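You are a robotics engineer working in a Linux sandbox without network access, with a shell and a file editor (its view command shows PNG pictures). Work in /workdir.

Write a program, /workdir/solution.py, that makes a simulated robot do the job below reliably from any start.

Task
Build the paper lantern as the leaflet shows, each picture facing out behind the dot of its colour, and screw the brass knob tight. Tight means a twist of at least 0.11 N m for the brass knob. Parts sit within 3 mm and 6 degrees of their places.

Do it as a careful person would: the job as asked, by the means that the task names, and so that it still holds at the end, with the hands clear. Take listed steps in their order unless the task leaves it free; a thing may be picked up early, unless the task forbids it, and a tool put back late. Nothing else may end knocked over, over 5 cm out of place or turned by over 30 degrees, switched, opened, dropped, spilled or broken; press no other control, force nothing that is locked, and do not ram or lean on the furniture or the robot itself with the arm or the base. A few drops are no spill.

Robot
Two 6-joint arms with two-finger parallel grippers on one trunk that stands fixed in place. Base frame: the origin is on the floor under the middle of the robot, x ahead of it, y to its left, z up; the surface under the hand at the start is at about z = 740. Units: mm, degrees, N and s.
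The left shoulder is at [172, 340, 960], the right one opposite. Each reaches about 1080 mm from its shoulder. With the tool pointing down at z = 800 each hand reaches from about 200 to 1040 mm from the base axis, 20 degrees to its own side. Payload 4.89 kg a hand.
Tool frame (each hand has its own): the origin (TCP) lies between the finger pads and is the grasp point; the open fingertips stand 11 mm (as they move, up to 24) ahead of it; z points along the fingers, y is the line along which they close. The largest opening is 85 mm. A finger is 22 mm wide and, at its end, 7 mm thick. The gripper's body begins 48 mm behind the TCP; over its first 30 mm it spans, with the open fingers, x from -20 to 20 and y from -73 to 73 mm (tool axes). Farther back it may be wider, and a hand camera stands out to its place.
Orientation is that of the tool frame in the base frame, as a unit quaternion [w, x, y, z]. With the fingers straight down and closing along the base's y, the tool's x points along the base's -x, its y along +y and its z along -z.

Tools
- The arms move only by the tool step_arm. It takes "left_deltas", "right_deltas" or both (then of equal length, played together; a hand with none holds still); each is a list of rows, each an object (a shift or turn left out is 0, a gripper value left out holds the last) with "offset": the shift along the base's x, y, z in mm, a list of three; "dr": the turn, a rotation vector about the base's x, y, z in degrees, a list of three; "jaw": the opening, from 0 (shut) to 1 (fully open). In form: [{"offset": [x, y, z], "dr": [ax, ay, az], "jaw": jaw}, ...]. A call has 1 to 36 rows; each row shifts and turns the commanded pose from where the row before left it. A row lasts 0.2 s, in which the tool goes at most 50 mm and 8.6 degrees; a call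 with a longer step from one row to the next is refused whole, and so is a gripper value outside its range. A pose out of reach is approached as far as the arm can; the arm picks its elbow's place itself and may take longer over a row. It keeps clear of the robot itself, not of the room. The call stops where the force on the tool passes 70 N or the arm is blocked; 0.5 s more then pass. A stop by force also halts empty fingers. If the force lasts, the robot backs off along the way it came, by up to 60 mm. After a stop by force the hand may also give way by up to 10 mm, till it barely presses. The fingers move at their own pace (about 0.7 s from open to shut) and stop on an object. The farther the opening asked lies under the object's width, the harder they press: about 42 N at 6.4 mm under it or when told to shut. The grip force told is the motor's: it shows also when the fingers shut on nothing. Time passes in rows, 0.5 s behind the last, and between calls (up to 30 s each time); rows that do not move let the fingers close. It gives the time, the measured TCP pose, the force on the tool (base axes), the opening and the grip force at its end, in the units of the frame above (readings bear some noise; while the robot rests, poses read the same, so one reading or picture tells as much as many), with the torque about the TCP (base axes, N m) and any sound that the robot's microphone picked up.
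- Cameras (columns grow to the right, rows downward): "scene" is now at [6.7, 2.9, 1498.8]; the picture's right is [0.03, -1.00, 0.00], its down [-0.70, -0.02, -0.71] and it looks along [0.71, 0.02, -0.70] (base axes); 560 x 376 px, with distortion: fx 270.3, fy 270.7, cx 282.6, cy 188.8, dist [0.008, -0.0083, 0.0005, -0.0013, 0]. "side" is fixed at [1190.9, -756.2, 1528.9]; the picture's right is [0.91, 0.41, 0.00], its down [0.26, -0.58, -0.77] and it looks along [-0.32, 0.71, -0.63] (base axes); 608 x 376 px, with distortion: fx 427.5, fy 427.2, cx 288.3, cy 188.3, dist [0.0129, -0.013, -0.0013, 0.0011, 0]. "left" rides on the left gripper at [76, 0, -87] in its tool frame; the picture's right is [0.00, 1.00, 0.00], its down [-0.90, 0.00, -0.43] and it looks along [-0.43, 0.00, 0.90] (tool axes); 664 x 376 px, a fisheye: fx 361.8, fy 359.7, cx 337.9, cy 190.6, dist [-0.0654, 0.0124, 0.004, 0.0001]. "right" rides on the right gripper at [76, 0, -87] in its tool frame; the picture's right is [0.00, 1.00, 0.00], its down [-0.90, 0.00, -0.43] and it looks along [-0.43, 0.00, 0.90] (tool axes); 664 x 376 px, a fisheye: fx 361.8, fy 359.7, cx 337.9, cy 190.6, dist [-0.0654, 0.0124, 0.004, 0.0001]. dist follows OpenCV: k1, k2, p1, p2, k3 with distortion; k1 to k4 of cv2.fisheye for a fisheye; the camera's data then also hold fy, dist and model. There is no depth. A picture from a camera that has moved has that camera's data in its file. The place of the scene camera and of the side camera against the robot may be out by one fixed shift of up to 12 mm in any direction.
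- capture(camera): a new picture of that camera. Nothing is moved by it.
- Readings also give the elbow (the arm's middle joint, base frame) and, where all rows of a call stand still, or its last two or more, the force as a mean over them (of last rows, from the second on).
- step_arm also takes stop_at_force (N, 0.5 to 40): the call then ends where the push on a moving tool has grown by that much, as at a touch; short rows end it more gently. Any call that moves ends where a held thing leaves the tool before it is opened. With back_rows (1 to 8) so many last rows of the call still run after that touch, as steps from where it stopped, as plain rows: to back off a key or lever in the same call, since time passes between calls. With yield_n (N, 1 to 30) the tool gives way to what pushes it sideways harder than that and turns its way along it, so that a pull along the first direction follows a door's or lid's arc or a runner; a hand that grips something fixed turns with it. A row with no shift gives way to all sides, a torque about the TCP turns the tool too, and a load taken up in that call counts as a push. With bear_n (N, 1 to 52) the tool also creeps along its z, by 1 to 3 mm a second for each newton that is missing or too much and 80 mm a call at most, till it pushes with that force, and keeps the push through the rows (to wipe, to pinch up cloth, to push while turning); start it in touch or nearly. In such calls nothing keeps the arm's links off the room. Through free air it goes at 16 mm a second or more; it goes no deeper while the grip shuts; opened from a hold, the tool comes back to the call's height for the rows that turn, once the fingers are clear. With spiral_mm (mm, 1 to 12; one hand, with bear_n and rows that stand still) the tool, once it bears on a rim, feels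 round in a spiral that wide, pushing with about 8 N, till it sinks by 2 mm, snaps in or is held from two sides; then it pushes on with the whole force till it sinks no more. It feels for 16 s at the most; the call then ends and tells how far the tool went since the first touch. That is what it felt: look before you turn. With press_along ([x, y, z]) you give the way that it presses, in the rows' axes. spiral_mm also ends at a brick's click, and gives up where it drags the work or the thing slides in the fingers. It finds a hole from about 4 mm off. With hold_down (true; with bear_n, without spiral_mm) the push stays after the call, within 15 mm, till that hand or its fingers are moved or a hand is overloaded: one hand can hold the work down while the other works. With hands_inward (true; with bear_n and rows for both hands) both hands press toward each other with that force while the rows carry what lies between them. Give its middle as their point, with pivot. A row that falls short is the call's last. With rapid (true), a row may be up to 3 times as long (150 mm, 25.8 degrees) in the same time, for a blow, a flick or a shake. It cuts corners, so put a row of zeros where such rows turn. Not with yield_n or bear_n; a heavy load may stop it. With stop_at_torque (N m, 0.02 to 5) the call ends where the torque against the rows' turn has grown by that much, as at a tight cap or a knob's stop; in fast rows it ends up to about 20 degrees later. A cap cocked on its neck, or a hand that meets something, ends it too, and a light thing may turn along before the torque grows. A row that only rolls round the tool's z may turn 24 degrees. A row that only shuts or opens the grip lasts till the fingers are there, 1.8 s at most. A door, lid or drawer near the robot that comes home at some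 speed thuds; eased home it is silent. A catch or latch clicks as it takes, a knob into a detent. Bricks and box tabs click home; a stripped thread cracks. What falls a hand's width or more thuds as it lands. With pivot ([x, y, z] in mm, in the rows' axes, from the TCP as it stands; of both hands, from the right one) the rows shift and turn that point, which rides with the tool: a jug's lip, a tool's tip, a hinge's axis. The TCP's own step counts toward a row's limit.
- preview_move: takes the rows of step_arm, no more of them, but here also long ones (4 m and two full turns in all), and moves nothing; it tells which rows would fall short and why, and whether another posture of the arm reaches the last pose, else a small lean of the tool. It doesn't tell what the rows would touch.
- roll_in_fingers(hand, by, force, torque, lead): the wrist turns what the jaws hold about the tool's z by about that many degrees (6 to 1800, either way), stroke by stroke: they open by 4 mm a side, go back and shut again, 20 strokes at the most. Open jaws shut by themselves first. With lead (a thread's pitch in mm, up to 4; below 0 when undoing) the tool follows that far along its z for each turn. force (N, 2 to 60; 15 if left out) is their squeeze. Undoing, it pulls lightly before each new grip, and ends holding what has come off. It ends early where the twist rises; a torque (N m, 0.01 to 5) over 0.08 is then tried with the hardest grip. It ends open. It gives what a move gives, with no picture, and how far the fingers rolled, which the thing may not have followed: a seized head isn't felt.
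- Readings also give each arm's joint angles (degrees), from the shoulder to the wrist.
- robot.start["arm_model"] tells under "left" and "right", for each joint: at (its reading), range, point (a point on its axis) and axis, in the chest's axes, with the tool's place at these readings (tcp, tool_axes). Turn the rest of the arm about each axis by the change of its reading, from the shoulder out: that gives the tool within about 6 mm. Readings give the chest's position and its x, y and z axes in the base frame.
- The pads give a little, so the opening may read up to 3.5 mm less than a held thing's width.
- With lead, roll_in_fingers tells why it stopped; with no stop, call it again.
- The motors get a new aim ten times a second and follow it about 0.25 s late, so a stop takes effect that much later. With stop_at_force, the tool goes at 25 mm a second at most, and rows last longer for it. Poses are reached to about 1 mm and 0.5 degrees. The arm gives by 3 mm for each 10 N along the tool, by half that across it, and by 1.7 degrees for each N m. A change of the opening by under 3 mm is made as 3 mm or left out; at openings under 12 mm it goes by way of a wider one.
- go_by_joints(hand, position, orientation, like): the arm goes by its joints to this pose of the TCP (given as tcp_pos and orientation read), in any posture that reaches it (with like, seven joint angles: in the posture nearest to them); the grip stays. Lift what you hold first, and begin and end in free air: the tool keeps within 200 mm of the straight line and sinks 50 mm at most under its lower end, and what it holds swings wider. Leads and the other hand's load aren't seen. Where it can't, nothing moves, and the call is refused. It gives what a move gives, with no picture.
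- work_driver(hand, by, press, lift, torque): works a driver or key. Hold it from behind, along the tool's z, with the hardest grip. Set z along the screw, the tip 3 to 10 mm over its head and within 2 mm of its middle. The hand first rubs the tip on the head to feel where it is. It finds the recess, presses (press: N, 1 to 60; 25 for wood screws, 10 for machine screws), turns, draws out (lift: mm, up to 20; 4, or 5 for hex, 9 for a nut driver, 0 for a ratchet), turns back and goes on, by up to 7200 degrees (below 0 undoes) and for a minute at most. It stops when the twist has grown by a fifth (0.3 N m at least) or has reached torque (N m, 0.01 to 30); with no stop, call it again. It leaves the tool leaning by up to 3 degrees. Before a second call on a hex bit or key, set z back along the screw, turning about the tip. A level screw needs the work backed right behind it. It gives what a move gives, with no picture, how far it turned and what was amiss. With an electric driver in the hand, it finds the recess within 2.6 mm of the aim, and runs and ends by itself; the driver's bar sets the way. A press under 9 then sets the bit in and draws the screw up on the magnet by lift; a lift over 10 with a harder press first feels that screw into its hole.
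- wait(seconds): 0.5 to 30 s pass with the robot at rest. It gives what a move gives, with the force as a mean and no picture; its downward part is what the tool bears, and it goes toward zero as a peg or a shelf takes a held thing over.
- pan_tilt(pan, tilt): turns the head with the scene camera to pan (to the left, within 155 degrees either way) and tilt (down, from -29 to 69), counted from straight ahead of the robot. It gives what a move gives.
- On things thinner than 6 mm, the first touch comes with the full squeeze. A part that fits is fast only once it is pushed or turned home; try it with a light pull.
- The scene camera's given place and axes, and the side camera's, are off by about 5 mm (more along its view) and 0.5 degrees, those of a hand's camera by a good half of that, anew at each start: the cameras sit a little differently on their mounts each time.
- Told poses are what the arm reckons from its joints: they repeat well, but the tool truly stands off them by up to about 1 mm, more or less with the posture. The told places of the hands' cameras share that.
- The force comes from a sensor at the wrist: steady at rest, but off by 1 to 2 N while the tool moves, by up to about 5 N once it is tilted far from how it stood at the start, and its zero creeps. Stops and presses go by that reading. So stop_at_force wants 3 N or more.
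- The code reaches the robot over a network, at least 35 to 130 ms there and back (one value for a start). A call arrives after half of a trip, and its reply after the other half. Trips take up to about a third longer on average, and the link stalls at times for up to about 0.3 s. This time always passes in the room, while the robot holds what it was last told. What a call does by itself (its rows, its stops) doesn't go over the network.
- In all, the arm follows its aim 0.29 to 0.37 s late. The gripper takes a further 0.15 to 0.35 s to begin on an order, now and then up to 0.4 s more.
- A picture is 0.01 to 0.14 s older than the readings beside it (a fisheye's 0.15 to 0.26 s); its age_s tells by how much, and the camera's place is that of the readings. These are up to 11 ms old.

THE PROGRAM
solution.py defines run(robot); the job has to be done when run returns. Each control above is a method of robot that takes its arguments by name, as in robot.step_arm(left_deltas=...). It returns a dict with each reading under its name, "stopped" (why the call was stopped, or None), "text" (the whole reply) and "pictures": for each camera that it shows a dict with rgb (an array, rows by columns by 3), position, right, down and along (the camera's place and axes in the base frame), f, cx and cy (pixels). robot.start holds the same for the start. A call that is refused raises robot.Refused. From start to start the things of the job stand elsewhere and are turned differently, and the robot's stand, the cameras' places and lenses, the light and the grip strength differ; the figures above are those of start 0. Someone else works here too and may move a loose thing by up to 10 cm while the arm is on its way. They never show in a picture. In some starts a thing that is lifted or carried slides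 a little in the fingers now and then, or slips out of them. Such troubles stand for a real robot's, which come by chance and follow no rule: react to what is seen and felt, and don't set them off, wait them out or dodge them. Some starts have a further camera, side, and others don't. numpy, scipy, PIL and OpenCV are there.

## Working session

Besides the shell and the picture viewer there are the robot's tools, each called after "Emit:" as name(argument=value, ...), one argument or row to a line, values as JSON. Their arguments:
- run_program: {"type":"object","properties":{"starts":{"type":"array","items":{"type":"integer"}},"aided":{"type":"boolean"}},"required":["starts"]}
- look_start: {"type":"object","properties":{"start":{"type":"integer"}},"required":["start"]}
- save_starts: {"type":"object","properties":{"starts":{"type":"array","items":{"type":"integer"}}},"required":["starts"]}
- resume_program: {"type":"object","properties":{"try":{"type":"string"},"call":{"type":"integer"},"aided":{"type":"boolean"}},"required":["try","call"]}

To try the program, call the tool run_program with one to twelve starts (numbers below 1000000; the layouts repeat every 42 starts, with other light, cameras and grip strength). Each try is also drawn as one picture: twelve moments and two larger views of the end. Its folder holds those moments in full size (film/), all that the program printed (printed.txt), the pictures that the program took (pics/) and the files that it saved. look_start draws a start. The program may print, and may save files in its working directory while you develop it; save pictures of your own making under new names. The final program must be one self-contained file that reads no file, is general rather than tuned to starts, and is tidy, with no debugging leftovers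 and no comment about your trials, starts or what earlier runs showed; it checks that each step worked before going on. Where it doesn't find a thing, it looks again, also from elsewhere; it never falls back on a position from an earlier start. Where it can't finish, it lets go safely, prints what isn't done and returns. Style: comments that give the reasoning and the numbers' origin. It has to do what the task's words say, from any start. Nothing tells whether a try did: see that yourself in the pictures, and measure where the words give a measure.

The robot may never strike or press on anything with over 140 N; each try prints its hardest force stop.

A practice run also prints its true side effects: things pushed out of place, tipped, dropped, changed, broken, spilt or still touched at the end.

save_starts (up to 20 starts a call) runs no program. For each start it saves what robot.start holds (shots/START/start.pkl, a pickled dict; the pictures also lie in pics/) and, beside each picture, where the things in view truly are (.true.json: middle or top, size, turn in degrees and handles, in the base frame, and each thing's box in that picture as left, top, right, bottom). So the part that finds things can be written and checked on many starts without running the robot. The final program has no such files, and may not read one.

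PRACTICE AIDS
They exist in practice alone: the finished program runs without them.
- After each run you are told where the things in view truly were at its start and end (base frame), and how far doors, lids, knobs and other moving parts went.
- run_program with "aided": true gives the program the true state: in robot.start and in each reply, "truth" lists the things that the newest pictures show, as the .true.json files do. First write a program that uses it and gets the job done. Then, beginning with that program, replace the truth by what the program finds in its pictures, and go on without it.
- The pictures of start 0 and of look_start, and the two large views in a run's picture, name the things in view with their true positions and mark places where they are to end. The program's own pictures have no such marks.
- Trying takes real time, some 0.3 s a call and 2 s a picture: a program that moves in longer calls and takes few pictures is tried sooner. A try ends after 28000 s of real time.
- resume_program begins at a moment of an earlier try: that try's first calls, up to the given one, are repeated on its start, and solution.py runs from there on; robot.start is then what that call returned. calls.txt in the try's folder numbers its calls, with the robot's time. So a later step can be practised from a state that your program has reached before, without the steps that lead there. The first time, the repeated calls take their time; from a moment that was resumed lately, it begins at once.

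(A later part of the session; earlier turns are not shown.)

```bash
cd /workdir/dev; ls -la . src; cat src/10_geometry.py src/20_arm.py
```

```text
.:
total 96
drwxr-xr-x 4 agent agent 4096 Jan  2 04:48 .
drwxr-xr-x 7 agent agent 4096 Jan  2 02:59 ..
drwxr-xr-x 2 agent agent 4096 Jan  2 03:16 __pycache__
-rw-r--r-- 1 agent agent  725 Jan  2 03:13 bases.json
-rw-r--r-- 1 agent agent  847 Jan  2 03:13 bases.py
-rw-r--r-- 1 agent agent  402 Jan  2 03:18 caps.py
-rw-r--r-- 1 agent agent 4176 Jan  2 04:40 collect.py
-rw-r--r-- 1 agent agent 1749 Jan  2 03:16 devtools.py
-rw-r--r-- 1 agent agent 2177 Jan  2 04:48 dims.py
-rw-r--r-- 1 agent agent 2931 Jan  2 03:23 exp_common.py
-rw-r--r-- 1 agent agent 1558 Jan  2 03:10 kin0.py
-rw-r--r-- 1 agent agent 3709 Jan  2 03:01 lib.py
-rw-r--r-- 1 agent agent  818 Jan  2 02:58 mont.py
-rwxr-xr-x 1 agent agent  229 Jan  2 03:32 pr.sh
-rw-r--r-- 1 agent agent 1130 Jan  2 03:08 rect1.py
-rw-r--r-- 1 agent agent  519 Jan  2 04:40 show.py
drwxr-xr-x 2 agent agent 4096 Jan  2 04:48 src
-rw-r--r-- 1 agent agent  971 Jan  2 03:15 t_kin.py
-rw-r--r-- 1 agent agent 1234 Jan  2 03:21 t_reach.py
-rw-r--r-- 1 agent agent  935 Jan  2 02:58 tab.py
-rw-r--r-- 1 agent agent  306 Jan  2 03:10 top0.py
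-rw-r--r-- 1 agent agent 1646 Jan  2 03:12 top1.py
-rw-r--r-- 1 agent agent 3065 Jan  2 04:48 vdev.py

src:
total 44
drwxr-xr-x 2 agent agent  4096 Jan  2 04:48 .
drwxr-xr-x 4 agent agent  4096 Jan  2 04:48 ..
-rw-r--r-- 1 agent agent  1956 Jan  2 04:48 10_geometry.py
-rw-r--r-- 1 agent agent  8208 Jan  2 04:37 20_arm.py
-rw-r--r-- 1 agent agent 13917 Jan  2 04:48 30_vision.py
-rw-r--r-- 1 agent agent  1818 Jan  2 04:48 40_shapes.py
import functools
import itertools

import cv2
import numpy as np
from scipy import ndimage, optimize
from scipy.spatial.transform import Rotation

# ----------------------------------------------------------------------------
# Poses: 4 x 4 matrices in the base frame, mm and degrees
# ----------------------------------------------------------------------------

UP = np.array([0.0, 0.0, 1.0])


def shift(x=0.0, y=0.0, z=0.0):
    T = np.eye(4)
    T[:3, 3] = x, y, z
    return T


def turn(x=0.0, y=0.0, z=0.0):
    """The turn with this rotation vector."""
    T = np.eye(4)
    T[:3, :3] = Rotation.from_rotvec([x, y, z], degrees=True).as_matrix()
    return T


def inv(T):
    return np.linalg.inv(T)


def apply(T, points):
    return np.asarray(points, float) @ T[:3, :3].T + T[:3, 3]


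def unit(v):
    return v / (np.linalg.norm(v, axis=-1, keepdims=True) + 1e-12)


def rotvec(T):
    return Rotation.from_matrix(T[:3, :3]).as_rotvec(degrees=True)


def yaw_of(T):
    return np.degrees(np.arctan2(T[1, 0], T[0, 0]))


def tilt_of(T):
    return np.degrees(np.arccos(np.clip(T[2, 2], -1, 1)))


def standing(x, y, z, yaw=0.0):
    return shift(x, y, z) @ turn(z=yaw)


def fingers_down(heading=0.0, lean=0.0):
    """Tool turn with the camera behind the fingers as seen along the heading.

    A positive lean swings the fingertips forward along the heading; the line
    along which the fingers close stays level."""
    return turn(z=heading) @ turn(y=180.0 - lean)


def between(A, B, share):
    """The pose that lies this share of the straight way from A to B."""
    T = turn(*(share * rotvec(B @ inv(A)))) @ A
    T[:3, 3] = A[:3, 3] + share * (B[:3, 3] - A[:3, 3])
    return T


def apart(A, B):
    """Distance and angle between two poses."""
    return np.linalg.norm(B[:3, 3] - A[:3, 3]), np.linalg.norm(rotvec(B @ inv(A)))


class Trouble(Exception):
    """A step did not go as planned; the text says what was seen or felt."""


# ----------------------------------------------------------------------------
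# The arms: kinematics, clearance and paths
# ----------------------------------------------------------------------------

TABLE = 740.0
# Link sizes and joint ranges as in robot.start["arm_model"], without its fixed third joint.
UPPER_ARM, FOREARM, SIDE_STEP, WRIST, TOOL = 425.0, 392.0, 134.0, 100.0, 242.0
# The ranges are cut by 5 degrees, and the elbow keeps a bend so that the arm stays in control.
JOINT_LOW = np.array([-165.0, -90.0, 10.0, -61.0, 25.0, -170.0])
JOINT_HIGH = np.array([165.0, 107.0, 159.0, 268.0, 155.0, 170.0])
CAMERA_MOUNT = shift(76, 0, -87) @ turn(y=-25.5) @ turn(z=90)


def fingertip(gap):
    """How far the tips stand ahead of the TCP: they swing on 57 mm links, 24 shut and 11 open."""
    return 24.0 - 57.0 + np.sqrt(57.0 ** 2 - (gap / 2 - 6.0) ** 2)


def hand_balls(gap):
    """Balls (x, y, z, radius) in the tool frame that cover the gripper and its camera."""
    tip, half = fingertip(gap), gap / 2
    balls = [(0, 0, z, 42) for z in (-105, -145, -185, -225, -265)]
    balls += [(82, 0, -100, 28), (50, 0, -115, 24)]
    for s in (1, -1):
        balls += [(x, s * (half + 3.5), tip - back, 3.6) for x in (-7.5, 0, 7.5) for back in (3.6, 12, 21)]
        balls += [(0, s * (half + 10), tip - 35, 13), (0, s * (half + 18), tip - 52, 16),
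                  (0, s * 52, -66, 22), (0, s * 20, -68, 22)]
    return np.array(balls, float)


def box_balls(half, middle=(0, 0, 0)):
    """Balls that fill a box, to stand for a thing in the hand."""
    radius = min(min(half), 12.0)
    axes = [np.linspace(radius - h, h - radius, int((h - radius) // 10) + 1 + (h > radius)) for h in half]
    return np.array([(*np.add(p, middle), radius) for p in itertools.product(*axes)])


class Arm:
    """Closed-form kinematics in the elbow-up posture in which the robot starts."""

    def __init__(self, name):
        self.name = name
        self.side = 1 if name == "left" else -1
        self.foot = np.array([60.0, 420.0 * self.side, 960.0])

    def axes(self, swing):
        azimuth = -self.side * swing
        out = np.stack([np.cos(azimuth), np.sin(azimuth), 0 * azimuth], -1)
        return out, -self.side * np.cross(UP, out)

    def forward(self, joints):
        """Tool poses and balls that cover the links, for rows of joint angles."""
        q = np.radians(np.atleast_2d(joints))
        out, inward = self.axes(q[:, 0])
        a, b, c, d, e = (v[:, None] for v in (q[:, 1], q[:, 1] + q[:, 2], q[:, 1] + q[:, 2] - q[:, 3],
                                              q[:, 4], q[:, 5]))
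        elbow = self.foot + 7 * inward + UPPER_ARM * (out * np.sin(a) + UP * np.cos(a))
        wrist = elbow + FOREARM * (out * np.sin(b) + UP * np.cos(b))
        ahead = out * np.cos(c) - UP * np.sin(c)
        z = inward * np.cos(d) + self.side * np.cross(ahead, inward) * np.sin(d)
        x = -ahead * np.cos(e) + self.side * np.cross(z, ahead) * np.sin(e)
        knuckle = wrist + (SIDE_STEP - 7) * inward
        T = np.tile(np.eye(4), (len(q), 1, 1))
        T[:, :3] = np.stack([x, np.cross(z, x), z, knuckle + WRIST * ahead + TOOL * z], -1)
        shoulder, upper = self.foot + 138 * inward, elbow + 131 * inward
        links = [(shoulder, upper, 56, 6), (elbow + 15 * inward, upper, 60, 3), (elbow, wrist, 44, 10),
                 (wrist - 20 * inward, knuckle, 44, 4), (knuckle - 20 * ahead, knuckle + WRIST * ahead, 44, 4)]
        balls = [np.c_[p + s * (r - p), np.full(len(q), radius)]
                 for p, r, radius, count in links for s in np.linspace(0, 1, count)]
        return T, np.stack(balls, 1)

    def joints(self, T, slack=0.0):
        """Joint angles for a tool pose, or None where it is out of reach or range."""
        z = T[:3, 2]
        hub = T[:3, 3] - TOOL * z - self.foot
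        radius = np.hypot(hub[0], hub[1])
        if radius < SIDE_STEP + 50:
            return None
        swing = -self.side * np.arctan2(hub[1], hub[0]) - np.arcsin(SIDE_STEP / radius)
        out, inward = self.axes(swing)
        ahead = unit(self.side * np.cross(inward, z))
        wrist = hub - WRIST * ahead
        r, h = wrist @ out, wrist[2]
        cos_elbow = (r * r + h * h - UPPER_ARM ** 2 - FOREARM ** 2) / (2 * UPPER_ARM * FOREARM)
        if abs(cos_elbow) >= 1:
            return None
        elbow = np.arccos(cos_elbow)
        shoulder = np.arctan2(r, h) - np.arctan2(FOREARM * np.sin(elbow), UPPER_ARM + FOREARM * cos_elbow)
        pitch = np.arctan2(-ahead[2], ahead @ out)
        roll = np.arctan2(self.side * np.cross(z, ahead) @ T[:3, 0], -ahead @ T[:3, 0])
        q = np.degrees([swing, shoulder, elbow, shoulder + elbow - pitch, np.arccos(z @ inward), roll])
        return q if np.all((q >= JOINT_LOW - slack) & (q <= JOINT_HIGH + slack)) else None

    def balls(self, joints, tool_balls):
        T, links = self.forward(joints)
        centres = tool_balls[:, :3] @ T[:, :3, :3].transpose(0, 2, 1) + T[:, None, :3, 3]
        radii = np.broadcast_to(tool_balls[:, 3:], centres.shape[:2] + (1,))
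        return np.concatenate([links, np.concatenate([centres, radii], -1)], 1)


class Room:
    """What an arm must keep clear of: solids (pose, half sizes, round or not) and the other arm's balls."""

    def __init__(self, solids, others):
        self.solids = [(inv(T), np.array(half, float), is_round) for T, half, is_round in solids]
        self.others = others

    def clearance(self, balls):
        """The least gap for each set of balls."""
        centres, radii = balls[..., :3], balls[..., 3]
        squares = ((centres ** 2).sum(-1)[..., None] + (self.others[:, :3] ** 2).sum(-1)
                   - 2 * centres @ self.others[:, :3].T)
        gap = (np.sqrt(np.maximum(squares, 0)) - self.others[:, 3]).min(-1)
        for into, half, is_round in self.solids:
            gap = np.minimum(gap, distance_to_solid(apply(into, centres), half, is_round))
        return (gap - radii).min(1)


def distance_to_solid(points, half, is_round):
    """From points in its own frame to a box or an upright cylinder; below 0 inside."""
    over = np.abs(points) - half
    if is_round:
        over = np.stack([np.hypot(points[..., 0], points[..., 1]) - half[0], over[..., 2]], -1)
    return np.sqrt((np.maximum(over, 0) ** 2).sum(-1)) + np.minimum(over.max(-1), 0)


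def joint_line(a, b, step):
    # The roll moves nothing far from the tool, so it counts for a quarter.
    count = int(np.max(np.abs(b - a) * [1, 1, 1, 0.6, 0.5, 0.25]) / step) + 2
    return np.linspace(a, b, count)


def find_path(arm, start, goal, tool_balls, room, margin=22.0):
    """Joint angles to pass through from start to goal, or None.

    Where an end lies nearer to something than the margin, the gap has to grow
    from there. A blocked straight way is bent by one or two points, raised
    ones first."""
    ends = room.clearance(arm.balls([start, goal], tool_balls))

    def free(a, b):
        q = joint_line(a, b, 1.2)
        need = np.full(len(q), margin)
        for end, gap in zip((start, goal), ends):
            need = np.minimum(need, gap - 1.5 + 0.8 * np.abs(q - end)[:, :3].max(1))
        return np.all(room.clearance(arm.balls(q, tool_balls)) >= need)

    if free(start, goal):
        return [goal]

    def raised(q, by):
        # Lifting the shoulder raises the hand; the wrist takes the turn back.
        return np.clip(q + [0, -by, 0, -by, 0, 0], JOINT_LOW, JOINT_HIGH)

    rng = np.random.default_rng(0)
    options = []
    for by in (3, 6, 9, 13, 18, 24, 30):
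        options += [[raised((start + goal) / 2, by)], [raised(start, by), raised(goal, by)],
                    [raised(start, by)], [raised(goal, by)]]
    for spread in np.linspace(0.3, 1.5, 150):
        options.append([np.clip(raised(start + share * (goal - start), rng.uniform(0, 30))
                                + spread * rng.normal(0, [12, 8, 15, 15, 8, 10]), JOINT_LOW, JOINT_HIGH)
                        for share in np.sort(rng.uniform(0, 1, rng.integers(1, 3)))])
    for points in options:
        way = [start, *points, goal]
        if all(free(a, b) for a, b in zip(way, way[1:])):
            return way[1:]
    return None
```

```bash
cd /workdir/dev; cat src/30_vision.py src/40_shapes.py
```

```text
# ----------------------------------------------------------------------------
# Vision: shapes are fitted to the edges in the pictures of the hand cameras
# ----------------------------------------------------------------------------

CORNERS = np.array(list(itertools.product((-1, 1), repeat=3)), float)
DIRECTIONS = 8


def finger_blocks(gap):
    """Boxes (pose in the tool frame, half sizes) round the pads and the links behind them."""
    tip, half = fingertip(gap), gap / 2
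    return [(shift(0, s * (half + out), tip - back), np.array(size)) for s in (1, -1)
            for out, back, size in ((4, 20, (12, 5, 21)), (12, 43, (15, 12, 20)), (20, 58, (20, 19, 13)))]


class View:
    """A fisheye picture with the camera's pose, and the tool's pose and opening at that time."""

    def __init__(self, picture, hand):
        self.rgb = np.asarray(picture["rgb"], np.float32)
        self.size = np.array(self.rgb.shape[1::-1])
        self.focal = np.array([picture["f"], picture["fy"]])
        self.centre = np.array([picture["cx"], picture["cy"]])
        self.dist = np.array(picture["dist"], float)
        self.told = shift(*picture["position"])
        u, _, vt = np.linalg.svd(np.array([picture["right"], picture["down"], picture["along"]]).T)
        self.told[:3, :3] = u @ vt
        self.hand, self.tool, self.gap = hand, hand.pose, hand.gap
        self.smooth = cv2.GaussianBlur(self.rgb, (0, 0), 0.7)

    @property
    def pose(self):
        return self.told @ self.hand.camera_error

    @property
    def blocks(self):
        return [(self.tool @ T, half) for T, half in finger_blocks(self.gap)]

    def project(self, points):
        """Pixels of points in the camera's frame."""
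        radius = np.hypot(points[..., 0], points[..., 1]) + 1e-9
        angle = np.arctan2(radius, points[..., 2])
        bent = angle * np.polyval([*self.dist[::-1], 1.0], angle ** 2)
        return points[..., :2] * (bent / radius)[..., None] * self.focal + self.centre

    def pixels(self, points):
        return self.project(apply(inv(self.pose), points))

    def rays(self, pixels):
        flat = (np.asarray(pixels, float) - self.centre) / self.focal
        bent = np.linalg.norm(flat, axis=-1, keepdims=True) + 1e-9
        angle = bent
        for _ in range(6):
            angle = bent / np.polyval([*self.dist[::-1], 1.0], angle ** 2)
        return np.concatenate([flat / bent * np.sin(angle), np.cos(angle)], -1) @ self.pose[:3, :3].T

    def on_level(self, pixels, z):
        rays, eye = self.rays(pixels), self.pose[:3, 3]
        return eye + rays * (z - eye[2]) / np.minimum(rays[..., 2:], -0.05)

    def inside(self, pixels, margin=4):
        return np.all((pixels >= margin) & (pixels <= self.size - 1 - margin), -1)

    def shows(self, points, blocks=()):
        """Which points lie in the picture with no finger or block in front of them."""
        points = np.atleast_2d(points)
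        return self.inside(self.pixels(points)) & ~hidden(points, self.pose[:3, 3], [*self.blocks, *blocks])

    def edge_maps(self):
        """For each direction, how clearly (0 to 1) an edge with that normal passes near each pixel."""
        level = cv2.blur(self.rgb.mean(2), (5, 5))[..., None] + 30.0
        gx, gy = (cv2.Sobel(self.smooth, cv2.CV_32F, *order) / (8 * level) for order in ((1, 0), (0, 1)))
        a, b = (gx * gx - gy * gy).sum(2), 2 * (gx * gy).sum(2)
        strength = np.hypot(a, b) + 1e-9
        clear = strength / (strength + 0.05 ** 2)
        maps = []
        for angle in np.arange(DIRECTIONS) * 2 * np.pi / DIRECTIONS:
            match = np.maximum(a * np.cos(angle) + b * np.sin(angle), 0) / strength
            maps.append(cv2.GaussianBlur(clear * match ** 2, (0, 0), 1.0))
        return np.array(maps, np.float16)

    def find_edges(self, pixels, normals, reach):
        """For each pixel, the offset along its normal to the best edge near it, and how clear that is."""
        steps = np.arange(-reach - 1.0, reach + 1.01, 0.5)
        along = normals[:, ::-1] * [1, -1]
        line = pixels[:, None] + steps[:, None] * normals[:, None]
        profile = np.mean([sample(self.smooth, line + k * along[:, None]) for k in (-1.2, 0, 1.2)], 0)
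        slope = np.linalg.norm(profile[:, 2:] - profile[:, :-2], axis=-1)
        left, middle, right = slope[:, :-2], slope[:, 1:-1], slope[:, 2:]
        contrast = middle / (profile[:, 2:-2].mean(-1) + 30.0)
        clear = contrast ** 2 / (contrast ** 2 + 0.04 ** 2) * ((middle >= left) & (middle > right))
        offsets = steps[2:-2] + 0.25 * (right - left) / np.maximum(2 * middle - left - right, 1e-6)
        best = np.argmax(clear * np.exp(-0.5 * (steps[2:-2] / reach) ** 2), 1)[:, None]
        clear = np.take_along_axis(clear, best, 1)[:, 0]
        return np.where(clear > 0, np.take_along_axis(offsets, best, 1)[:, 0], 0.0), clear


def sample(image, pixels):
    pixels = np.asarray(pixels, np.float32)
    return cv2.remap(image, pixels[..., 0], pixels[..., 1], cv2.INTER_CUBIC, borderMode=cv2.BORDER_REPLICATE)


def hidden(points, eye, blocks):
    """Which points have one of the boxes between them and the eye."""
    result = np.zeros(len(points), bool)
    for T, half in blocks:
        start = (points - T[:3, 3]) @ T[:3, :3]
        way = (eye - points) @ T[:3, :3] + 1e-9
        a, b = (-half - start) / way, (half - start) / way
        result |= np.maximum(np.minimum(a, b).max(1), 0) < np.minimum(np.maximum(a, b).min(1), 1)
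    return result


class Shape:
    """Short pieces of edge, each with the normals of the faces that meet in it, and boxes that hide them."""

    def __init__(self, spacing=3.0):
        self.spacing = spacing
        self.pieces = np.zeros((0, 4, 3))  # middle, span, two normals
        self.sharp = np.zeros(0, bool)
        self.blocks = []

    def line(self, a, b, first, second, sharp=True):
        a, b = np.array(a, float), np.array(b, float)
        count = max(1, round(np.linalg.norm(b - a) / self.spacing))
        pieces = [(a + (k + 0.5) / count * (b - a), (b - a) / count, first, second) for k in range(count)]
        self.pieces = np.concatenate([self.pieces, np.array(pieces, float)])
        self.sharp = np.append(self.sharp, [sharp] * count)
        return self

    def mark(self, corners, normal=UP):
        """A closed outline on a flat face."""
        for a, b in zip(corners, np.roll(corners, 1, 0)):
            self.line(a, b, normal, normal)
        return self

    def box(self, half_x, half_y, low, high, x=0.0, y=0.0):
        middle, half = np.array([x, y, (low + high) / 2]), np.array([half_x, half_y, (high - low) / 2])
        for along, first, second in (np.roll(np.eye(3), k, 0) for k in range(3)):
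            for s, t in itertools.product((1, -1), repeat=2):
                edge = middle + (s * first + t * second) * half
                self.line(edge - along * half, edge + along * half, s * first, t * second)
        return self.block(half_x, half_y, low, high, x, y)

    def block(self, half_x, half_y, low, high, x=0.0, y=0.0):
        # A little smaller than the thing, so that it does not hide the edges on its own surface.
        self.blocks.append((shift(x, y, (low + high) / 2), np.array([half_x, half_y, (high - low) / 2]) - 0.15))
        return self

    def lathe(self, profile, sectors=40):
        """A turned body; the profile (radius, height) runs from the bottom round the outside to the top."""
        profile = np.array(profile, float)
        normals = unit(np.diff(profile, axis=0)[:, ::-1] * [1, -1])
        step = 2 * np.pi / sectors

        def swung(pair, angle):
            return pair[0] * np.cos(angle), pair[0] * np.sin(angle), pair[1]

        for angle in np.arange(sectors) * step:
            for a, b, normal in zip(profile, profile[1:], normals):
                if abs(normal[0]) > 0.1:
                    self.line(swung(a, angle), swung(b, angle), swung(normal, angle - step / 2),
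                              swung(normal, angle + step / 2), sharp=False)
            for a, below, above in zip(profile[1:], normals, normals[1:]):
                self.line(swung(a, angle - step / 2), swung(a, angle + step / 2), swung(below, angle),
                          swung(above, angle), sharp=below @ above < 0.5)
        return self

    def add(self, other, T):
        pieces = other.pieces @ T[:3, :3].T
        pieces[:, 0] += T[:3, 3]
        self.pieces = np.concatenate([self.pieces, pieces])
        self.sharp = np.append(self.sharp, other.sharp)
        self.blocks += [(T @ B, half) for B, half in other.blocks]
        return self

    def outline(self, view, into_camera, blocks=()):
        """The pieces that a view shows: points in the shape's frame, pixels, normals and lengths in the picture."""
        eye = inv(into_camera)[:3, 3]
        front = np.einsum("nkj,nj->nk", self.pieces[:, 2:], eye - self.pieces[:, 0]) > 0
        pieces = self.pieces[(front[:, 0] != front[:, 1]) | (front[:, 0] & self.sharp)]
        from_world = inv(view.pose @ into_camera)
        blocks = self.blocks + [(from_world @ T, half) for T, half in [*view.blocks, *blocks]]
        pixels = view.project(apply(into_camera, pieces[:, 0]))
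        keep = view.inside(pixels) & ~hidden(pieces[:, 0], eye, blocks)
        pieces, pixels = pieces[keep], pixels[keep]
        span = view.project(apply(into_camera, pieces[:, 0] + pieces[:, 1])) - pixels
        return pieces[:, 0], pixels, unit(span[:, ::-1] * [1, -1]), np.linalg.norm(span, axis=1)


def rectangle(half_x, half_y, z, x=0.0, y=0.0):
    return [(x + s * half_x, y + t * half_y, z) for s, t in ((1, 1), (-1, 1), (-1, -1), (1, -1))]


def circle(radius, z, x=0.0, y=0.0, count=16):
    # The corners lie a little outside, so that the middles of the sides lie on the circle.
    radius /= np.cos(np.pi / count)
    return [(x + radius * np.cos(a), y + radius * np.sin(a), z) for a in np.arange(count) * 2 * np.pi / count]


def sweep(shape, views, poses, reach, blocks=(), axes=((1, 0, 0), (0, 1, 0))):
    """Shift each pose by up to reach along the axes; gives the one that lies best on edges, and its score."""
    nearest = min(np.linalg.norm(view.pose[:3, 3] - poses[0][:3, 3]) / view.focal[0] for view in views)
    steps = np.linspace(-reach, reach, 2 * int(reach / (2 * nearest)) + 3)  # about two pixels apart
    grid = np.array(list(itertools.product(steps, repeat=len(axes))), np.float32)
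    best = poses[0], 0.0
    for T in poses:
        total, weight = np.zeros(len(grid)), 30.0
        for view in views:
            points, pixels, normals, lengths = shape.outline(view, inv(view.pose) @ T, blocks)
            chosen = np.random.default_rng(0).permutation(len(points))[:120]
            if len(chosen) < 8:
                continue
            points, pixels, normals, lengths = apply(T, points[chosen]), pixels[chosen], normals[chosen], lengths[chosen]
            slopes = np.array([view.pixels(points + axis) - pixels for axis in axes], np.float32)
            u, v = (np.clip(pixels[:, k].astype(np.float32) + 0.5 + grid @ slopes[..., k], 0, view.size[k] - 1)
                    .astype(np.int32) for k in (0, 1))
            direction = np.round(np.arctan2(normals[:, 1], normals[:, 0]) * DIRECTIONS / np.pi).astype(int)
            total += view.edge_maps[direction % DIRECTIONS, v, u].astype(np.float32) @ lengths
            weight += lengths.sum()
        if total.max() / weight > best[1]:
            best = shift(*grid[total.argmax()] @ np.array(axes)) @ T, total.max() / weight
    return best


def adjust(shape, views, place, spreads, blocks=(), reaches=(3.0, 2.0, 1.5, 1.5)):
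    """Find the values for which place(values, view), the shape's pose in the camera's frame, lies on edges.

    spreads says how far each value may be expected to lie from zero. Also gives
    the share of the visible outline that has an edge on it, and its length in pixels."""
    spreads = np.array(spreads, float)
    values, free = np.zeros(len(spreads)), np.flatnonzero(spreads)
    for reach in reaches:
        rows = [np.zeros((0, len(free) + 3))]
        for view in views:
            points, pixels, normals, lengths = shape.outline(view, place(values, view), blocks)
            if len(points):
                slopes = [((view.project(apply(place(values + 0.05 * np.eye(len(values))[k], view), points))
                            - pixels) * normals).sum(1) / 0.05 for k in free]
                rows.append(np.column_stack([*slopes, *view.find_edges(pixels, normals, reach), lengths]))
        rows = np.concatenate(rows)
        slopes, (offsets, clear, lengths) = rows[:, :-3], rows[:, -3:].T
        change = np.zeros(len(free))
        for scale in np.linspace(0.5 * reach, 0.5, 5):
            # An edge is good to about half a pixel, and its errors hang together over some 8 pixels.
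            weights = clear * lengths / (8 * 0.5 ** 2) / (1 + ((offsets - slopes @ change) / scale) ** 2)
            change = np.linalg.solve(slopes.T * weights @ slopes + np.diag(spreads[free] ** -2),
                                     slopes.T * weights @ offsets - values[free] / spreads[free] ** 2)
        values[free] += change
    on_edge = clear * (np.abs(offsets - slopes @ change) < 1.0)
    return values, on_edge @ lengths / (lengths.sum() + 10.0), lengths.sum()


def small_move(values):
    return shift(*values[:3]) @ turn(*values[3:6])


def refine(shape, views, T, spreads, blocks=(), about=None, **options):
    """Fit a pose, shifting and turning it in its own frame or in the frame `about`; gives pose and support."""
    about = T if about is None else about
    rest = inv(about) @ T
    values, support, _ = adjust(shape, views, lambda values, view: inv(view.pose) @ about @ small_move(values) @ rest,
                                spreads, blocks, **options)
    return about @ small_move(values) @ rest, support


# ----------------------------------------------------------------------------
# The kit. Sizes are measured in close pictures; each origin is the middle of the thing's underside.
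# ----------------------------------------------------------------------------

PITCH = 48.0  # from the lantern's axis to the middle of a side
DOTS = {"red": 0, "green": 90, "purple": 180, "yellow": 270}  # seen from the base's middle
QUARTERS = [turn(z=a) for a in (0, 90, 180, 270)]
BASE_TOP = 18.0


def base_shape():
    shape = Shape().box(66, 66, 0, BASE_TOP).lathe([(24.5, BASE_TOP), (24.5, 26), (20, 26), (20, 25)])
    side = Shape().mark(rectangle(6.2, 6.2, BASE_TOP, PITCH, PITCH)).mark(circle(5.75, BASE_TOP, 59))
    for quarter in QUARTERS:
        shape.add(side, quarter)
    return shape


def post_shape():
    """The grooves face its x and y."""
    return Shape().box(9, 9, 11, 121).mark(rectangle(2.5, 2.5, 130))


def lid_shape():
    shape = Shape().box(42, 42, 10, 16).box(13, 13, 16, 25).lathe([(3.2, 25), (3.2, 35), (0, 35)], 12)
    return shape


def frame_shape():
    shape = Shape().box(60, 60, 0, 11).mark(rectangle(38, 38, 11))
    for quarter in QUARTERS:
        shape.add(Shape().mark(rectangle(5, 5, 11, PITCH, PITCH)), quarter)
    return shape


SHAPES = {
    "base": base_shape(),
    "candle": Shape().lathe([(0, 0), (19, 0), (19, 32), (0, 32)]),
    "chimney": Shape().lathe([(25, 0), (27.5, 0), (27.5, 66), (25, 66), (25, 65)]),
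    "post": post_shape(),
    "panel": Shape().box(42.5, 2, 0, 108),
    "frame": frame_shape(),
    "lid": lid_shape(),
    "knob": Shape(2.0).lathe([(0, 0), (12.4, 0), (12.4, 12), (5.5, 12), (5.5, 15), (8.3, 18.5), (9.5, 22.5), (8, 26.5), (4, 30), (0, 33)], 28),
    "post holder": Shape().box(22, 100, 0, 18),
    "panel holder": Shape().box(108, 24, 0, 28),
}
```

```bash
cd /workdir/dev; cat vdev.py dims.py /tmp/cal.py collect.py devtools.py show.py
```

```text
import sys,glob,pickle,time,os
sys.path.insert(0,'/workdir/dev')
for _f in sorted(glob.glob('/workdir/dev/src/[1-8]*.py')): exec(compile(open(_f).read(),_f,'exec'))
from mont import montage
np.set_printoptions(precision=2,suppress=True,linewidth=170)
class FakeHand:
    def __init__(s,name): s.name=name; s.camera_error=np.eye(4)
def mkview(d,hands):
    h=hands[d['camera']]; r=d['reading']; q=r[h.name+'_orientation']
    h.pose=shift(*r[h.name+'_tcp_pos']); h.pose[:3,:3]=Rotation.from_quat([*q[1:],q[0]]).as_matrix(); h.gap=r[h.name+'_finger_gap']
    v=View(d['pic'],h); v.truth=d['truth']; return v
class Run:
    def __init__(s,pat):
        s.dir=glob.glob('/workdir/runs/*'+pat)[0]; s.name=os.path.basename(s.dir); s.hands={n:FakeHand(n) for n in('left','right')}
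        if os.path.exists(s.dir+'/info.pkl'):
            s.info=pickle.load(open(s.dir+'/info.pkl','rb')); s.things=s.info['things']
        if os.path.exists(s.dir+'/cal.pkl'):
            for n,e in pickle.load(open(s.dir+'/cal.pkl','rb')).items(): s.hands[n].camera_error=e
    def view(s,n):
        v=mkview(pickle.load(open('%s/cap/%04d.pkl'%(s.dir,n),'rb')),s.hands); v.n=n; return v
    def views(s,*tags,hand=None):
        out=[]
        for n,t in s.info['tags'].items():
            if any(t.startswith(k) or (k.startswith('*') and k[1:] in t and not t.startswith('side')) for k in tags):
                v=s.view(n); v.tag=t
                if hand in (None,v.hand.name): out.append(v)
        return out
    def true(s,name): return [t for t in s.things if t['name'].endswith(name)]
def true_pose(t):
    if 'knob' in t['name'] and t['tilt']>45: return standing(*t['centre'][:2],751.2,t['yaw']+36)@turn(y=103)@shift(z=-16.5)
    return standing(*t['centre'][:2],t['foot_top_z'][0],t['yaw'])
def draw(view,items,zoom=3,pad=25,blocks=()):
    pts=[]
    for shape,T in items:
        _,px,nr,ln=shape.outline(view,inv(view.pose)@T,blocks); pts.append((px,nr,ln))
    allp=np.concatenate([p[0] for p in pts]+[np.zeros((0,2))])
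    if not len(allp): allp=np.array([[0,0],view.size])
    lo=np.maximum(allp.min(0)-pad,0).astype(int); hi=np.minimum(allp.max(0)+pad,view.size).astype(int)
    im=cv2.resize(view.rgb[lo[1]:hi[1],lo[0]:hi[0],::-1].astype(np.uint8),None,fx=zoom,fy=zoom,interpolation=cv2.INTER_CUBIC)
    for px,nr,ln in pts:
        for p in px:
            q=(p-lo+0.5)*zoom-0.5; cv2.circle(im,(int(q[0]*16),int(q[1]*16)),14,(255,255,0),-1,cv2.LINE_AA,4)
    return im
def tile(ims,out='/tmp/m.png',W=1900):
    rows=[[]]
    for im in ims:
        if rows[-1] and sum(i.shape[1] for i in rows[-1])+im.shape[1]>W: rows.append([])
        rows[-1].append(im[:,:W])
    H=sum(max(i.shape[0] for i in r) for r in rows); o=np.zeros((H,max(sum(i.shape[1] for i in r) for r in rows),3),np.uint8); y=0
    for r in rows:
        x=0
        for i in r: o[y:y+i.shape[0],x:x+i.shape[1]]=i; x+=i.shape[1]
        y+=max(i.shape[0] for i in r)
    cv2.imwrite(out,o)
RUNS=[os.path.basename(p) for p in sorted(glob.glob('/workdir/runs/019_*')+glob.glob('/workdir/runs/020_*'))]
exec(open('/workdir/dev/vdev.py').read())
from scipy.spatial import cKDTree
def fit_dims(build,dims,groups,iters=3,reach=2.0,intr=False,minsup=0.3):
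    """groups: list of dict(views,place(values,view),spreads,blocks)"""
    names=list(dims); p=np.array([dims[k] for k in names],float)
    for it in range(iters):
        S=build(**dict(zip(names,p))); alts=[build(**dict(zip(names,p+0.002*np.eye(len(p))[k]))) for k in range(len(p))]
        tree=cKDTree(S.pieces[:,0]); ng=len(p)+(5 if intr else 0); Hs=np.eye(ng)*0.3; gs=np.zeros(ng); sups=[]; rms=[]
        for g in groups:
            sp=np.array(g['spreads'],float); free=np.flatnonzero(sp); bl=g.get('blocks',())
            x,su,n=adjust(S,g['views'],g['place'],sp,bl); sups.append(su); g['x']=x; g['su']=su
            if su<minsup: continue
            R=[]
            for v in g['views']:
                T=g['place'](x,v); P,px,nr,ln=S.outline(v,T,bl)
                if not len(P): continue
                idx=tree.query(P)[1]; d=lambda q,h:((q-px)*nr).sum(1)/h
                cols=[d(v.project(apply(g['place'](x+0.05*np.eye(len(x))[k],v),P)),0.05) for k in free]
                cols+=[d(v.project(apply(T,a.pieces[idx,0])),0.002) if len(a.pieces)==len(S.pieces) else 0*ln for a in alts]
                if intr:
                    e=(px-v.centre); r2=((e/v.focal)**2).sum(1)
                    cols+=[e[:,0]*nr[:,0]/362,e[:,1]*nr[:,1]/362,nr[:,0],nr[:,1],(e*nr).sum(1)*r2/100]
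                R.append(np.column_stack([*cols,*v.find_edges(px,nr,reach),ln]))
            R=np.concatenate(R); J=R[:,:-3]; off,cl,ln=R[:,-3:].T; w=cl*ln/2/(1+(off/0.8)**2); rms.append(np.median(np.abs(off[cl>0.5])))
            A=J.T*w@J; b=J.T*w@off; n=len(free); A[:n,:n]+=np.diag(sp[free]**-2); b[:n]-=x[free]/sp[free]**2
            K=np.linalg.solve(A[:n,:n],A[:n,n:]); Hs+=A[n:,n:]-A[n:,:n]@K; gs+=b[n:]-K.T@b[:n]
        d=np.linalg.solve(Hs,gs); p+=1.3*d[:len(p)]
        print(' '.join('%s=%.2f'%kv for kv in zip(names,p)),d[len(p):] if intr else '','sup %.2f min %.2f medres %.2f'%(np.mean(sups),min(sups),np.mean(rms)))
    print('   sd',np.sqrt(np.diag(np.linalg.inv(Hs))))
    return build(**dict(zip(names,p)))
exec(open('/workdir/dev/vdev.py').read())
S=SHAPES['base']
for name in RUNS:
    r=Run(name); B=true_pose(r.true('base')[0]); cal={}
    for h in r.hands.values():
        h.camera_error=np.eye(4)
        vs=r.views('calib',hand=h.name); t0=time.time()
        # per-view poses first
        singles=[]
        for v in vs:
            T,sc=sweep(S,[v],[B@turn(z=a) for a in(-2,0,2)],12)
            T,su=refine(S,[v],T,[5,5,5,1,1,2],reaches=(5,3,2,1.5)); singles.append((inv(v.told)@T,su))
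        pts=np.array(rectangle(60,60,18))
        def res(x): return np.r_[np.concatenate([(apply(v.told@small_move(x[:6])@M,pts)-apply(B@small_move(x[6:]),pts)).ravel() for v,(M,su) in zip(vs,singles)]),x/[5,5,5,.5,.5,.5,9,9,1,.1,.1,5]*0.5]
        x=optimize.least_squares(res,np.zeros(12),loss='soft_l1').x
        E,B1=small_move(x[:6]),B@small_move(x[6:])
        h.camera_error=E
        y,su,n=adjust(S,vs,lambda y,v: inv(v.pose@small_move(y[:6]))@B1@small_move(y[6:]),[3,3,3,.5,.5,.5,3,3,1,.05,.05,2])
        h.camera_error=cal[h.name]=E@small_move(y[:6]); B2=B1@small_move(y[6:])
        d=np.array([refine(S,[v],B2,[2,2,0,0,0,1])[0][:2,3]-B2[:2,3] for v in vs])
        print(name[4:],h.name[0],'err',h.camera_error[:3,3],rotvec(h.camera_error),'base',B2[:3,3]-B[:3,3],'%.2f'%(yaw_of(inv(B)@B2)),'sup %.2f'%su,'scat',np.abs(d).max(0),'%.1fs'%(time.time()-t0))
    pickle.dump(cal,open(r.dir+'/cal.pkl','wb'))
tile([draw(v,[(S,B2)],2) for v in vs])
exec(open('/workdir/dev/exp_common.py').read())
import json,pickle,os
def aimed(target,dist,heading,lean,ax=0,ay=0):
    T=fingers_down(heading,lean); C=T@CAMERA_MOUNT@turn(ay,ax,0)
    return shift(*(np.array(target,float)-C[:3,3]-C[:3,2]*dist))@T
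def run(robot):
    robot=Logged(robot,False); L,R=H(robot,'left'),H(robot,'right'); hands=(L,R)
    things={}; tags={}
    def snap(h,tag):
        h.snap(); tags[robot.n]=tag
        for t in robot.seen: things[(t['name'],tuple(np.round(np.array(t['centre'][:2])/20)))]=t
    H.solids=[(shift(765,0,875),(535,420,135),False),(shift(700,700,1000),(900,100,900),False)]
    for h in hands: h.by(z=1110-h.pose()[2,3])
    H.solids=H.solids[:1]
    def park(h): h.go(standing(330,430*h.arm.side,1130)@fingers_down())
    park(R)
    for h in hands:
        s=h.arm.side
        for x,y,z,lean in ((520,140,1120,-10),(730,140,1075,-5),(760,420,1075,-10),(500,420,1110,-10)):
            h.go(shift(x,y*s,z)@fingers_down(0,lean)); snap(h,'survey')
        park(h)
    robot.capture(camera='scene'); tags[robot.n]='scene'
    T=list(things.values()); base=[t for t in T if 'base' in t['name']][0]
    B=standing(*base['centre'][:2],0,base['yaw'])
    H.solids=[(B@shift(800,0,1000),(100,900,900),False)]
    for t in T:
        if 'knob' not in t['name']: H.solids.append((standing(*t['centre'],t['yaw']),np.array(t['size'])/2,False))
    if not any('leaflet' in t['name'] for t in T): H.solids.append((B@shift(0,345,873),(350,130,133),False))
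    def room(h):
        o=R if h is L else L
        return Room(H.solids+[(shift(700,0,640),(900,900,100),False)],o.arm.balls(o.q(),hand_balls(85))[0])
    def ok(h,P,m=15):
        q=h.arm.joints(P)
        return q is not None and room(h).clearance(h.arm.balls([q],hand_balls(85)))[0]>m
    rng=np.random.default_rng(int(B[0,3]+robot.start['left_tcp_pos'][0]))
    for h in hands:
        c=[aimed([*B[:2,3],758],190,hd,ln) for hd in range(0,360,30) for ln in (-40,-20,0,20)]
        c=[P for P in c if ok(h,P)]; sel=[min(c,key=lambda P:apart(P,fingers_down())[1])]
        while len(sel)<6: sel.append(max(c,key=lambda P:min(min(apart(P,Q)[1],100)+50*np.linalg.norm(P[:3,2]-Q[:3,2]) for Q in sel)))
        for P in sorted(sel,key=lambda P:h.arm.joints(P)[5]):
            try: h.go(P); snap(h,'calib')
            except AssertionError: pass
        for t in T:
            if 'holder' not in t['name'] or (t['centre'][1]>B[1,3])!=(h is L): continue
            F=standing(*t['centre'][:2],810,t['yaw'])
            dirs=[apply(F,[0,-1,1.1])] if 'panel' in t['name'] else [apply(F,[1,0,1.6]),apply(F,[-1,0,1.6])]
            for d in dirs:
                d=unit(d-F[:3,3])
                c=[(np.degrees(np.arccos(unit(apply(P@CAMERA_MOUNT,[0,0,0])-F[:3,3])@d))+0.2*abs(ax)+0.1*abs(ay)+0.05*abs(ln),P) for hd in range(0,360,20) for ln in (-40,-25,-10,5,20) for ax in (-20,0,20) for ay in (0,14) for P in [aimed(F[:3,3],250,hd,ln,ax,ay)]]
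                for m,P in sorted(c,key=lambda p:p[0]):
                    if ok(h,P):
                        try: h.go(P); snap(h,'side '+t['name']+' %d'%m); break
                        except AssertionError: pass
        for t in sorted(T,key=lambda t:t['centre'][1]):
            n=t['name']
            if 'holder' in n or 'leaflet' in n or 'base' in n: continue
            if (t['centre'][1]>B[1,3])!=(h is L): continue
            z={'candle':775,'chimney':800,'post':862,'panel':856,'frame':766,'lid':776,'knob':770}[n.split()[-1]]
            yaws=[t['yaw']+90*k for k in range(4)] if n.split()[-1] in('post','frame','lid') else [t['yaw'],t['yaw']+180] if 'panel' in n else range(0,360,45)
            c=[(abs(ln)+rng.uniform(0,20),standing(*t['centre'][:2],z+55)@turn(z=a)@shift(0,48*('frame' in n),0)@fingers_down(0,ln)) for a in yaws for ln in (0,15,-15,30,-30)]
            c=[P for _,P in sorted(c,key=lambda p:p[0]) if ok(h,P,8)]
            if c:
                try: h.go(c[0]); snap(h,n+' %d %d'%tuple(t['centre'][:2]))
                except AssertionError: pass
        park(h)
    pickle.dump(dict(tags=tags,things=list(things.values()),start={k:v for k,v in robot.start.items() if k!='truth'}),open('info.pkl','wb'))
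"""Development-only wrapper: logs calls and keeps pictures with the readings beside them."""
import pickle, time, numpy as np, json, os
class Logged:
    def __init__(s,robot,verbose=True):
        s._r=robot; s.start=robot.start; s.Refused=robot.Refused; s.n=0; s.last=robot.start; s.truth={}; s.verbose=verbose; s.t0=time.time()
        os.makedirs('cap',exist_ok=True); s._truth(robot.start)
        s.log=open('log.txt','w')
    def _truth(s,r):
        s.seen=r.get('truth') or []
    def __getattr__(s,name):
        f=getattr(s._r,name)
        def call(**kw):
            r=f(**kw); s.n+=1; s._truth(r)
            if name=='capture':
                pickle.dump(dict(pic=r['pictures'][kw['camera']],camera=kw['camera'],reading={k:v for k,v in s.last.items() if k not in('pictures','text','arm_model')},truth=r.get('truth')),open('cap/%04d.pkl'%s.n,'wb'))
                line='#%d capture %s'%(s.n,kw['camera'])
            else:
                s.last=r
                h='left' if ('left_deltas' in kw or kw.get('hand')=='left') else 'right'
                opts={k:(v if not k.endswith('deltas') else '%d rows'%len(v)) for k,v in kw.items()}
                extra=[f'{k}:{v}' for k,v in r.items() if not k.startswith(('left','right','chest','head','text','clock','pictures','truth','stopped','stops so far'))]
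                line='#%d t=%.0f %s %s -> %s F%s T%s gap %s/%s %s %s'%(s.n,r['clock'],name if name!='step_arm' else '',' '.join(f'{k}={v}' for k,v in opts.items()),r[h+'_tcp_pos'],r[h+'_ft_force'],r[h+'_wrist_torque'],r[h+'_finger_gap'],r[h+'_grip_force'],r['stopped'] or '',' '.join(extra))
            if s.verbose: print(line)
            else: s.log.write(line+'\n'); s.log.flush()
            return r
        return call
import sys,pickle,cv2,glob
sys.path.insert(0,'/workdir/dev')
from mont import montage
run=glob.glob('/workdir/runs/*%s'%sys.argv[1])[0]; cols=int(sys.argv[2]); sc=float(sys.argv[3]); ims=[]
info=pickle.load(open(run+'/info.pkl','rb'))
for n,t in info['tags'].items():
    if any(k in t for k in sys.argv[4:]):
        im=pickle.load(open('%s/cap/%04d.pkl'%(run,int(n)),'rb'))['pic']['rgb'][...,::-1].copy()
        cv2.putText(im,'%d %s'%(n,t),(3,14),0,.5,(0,255,255)); ims.append(im)
montage(ims,'/tmp/m.png',cols,sc)
```

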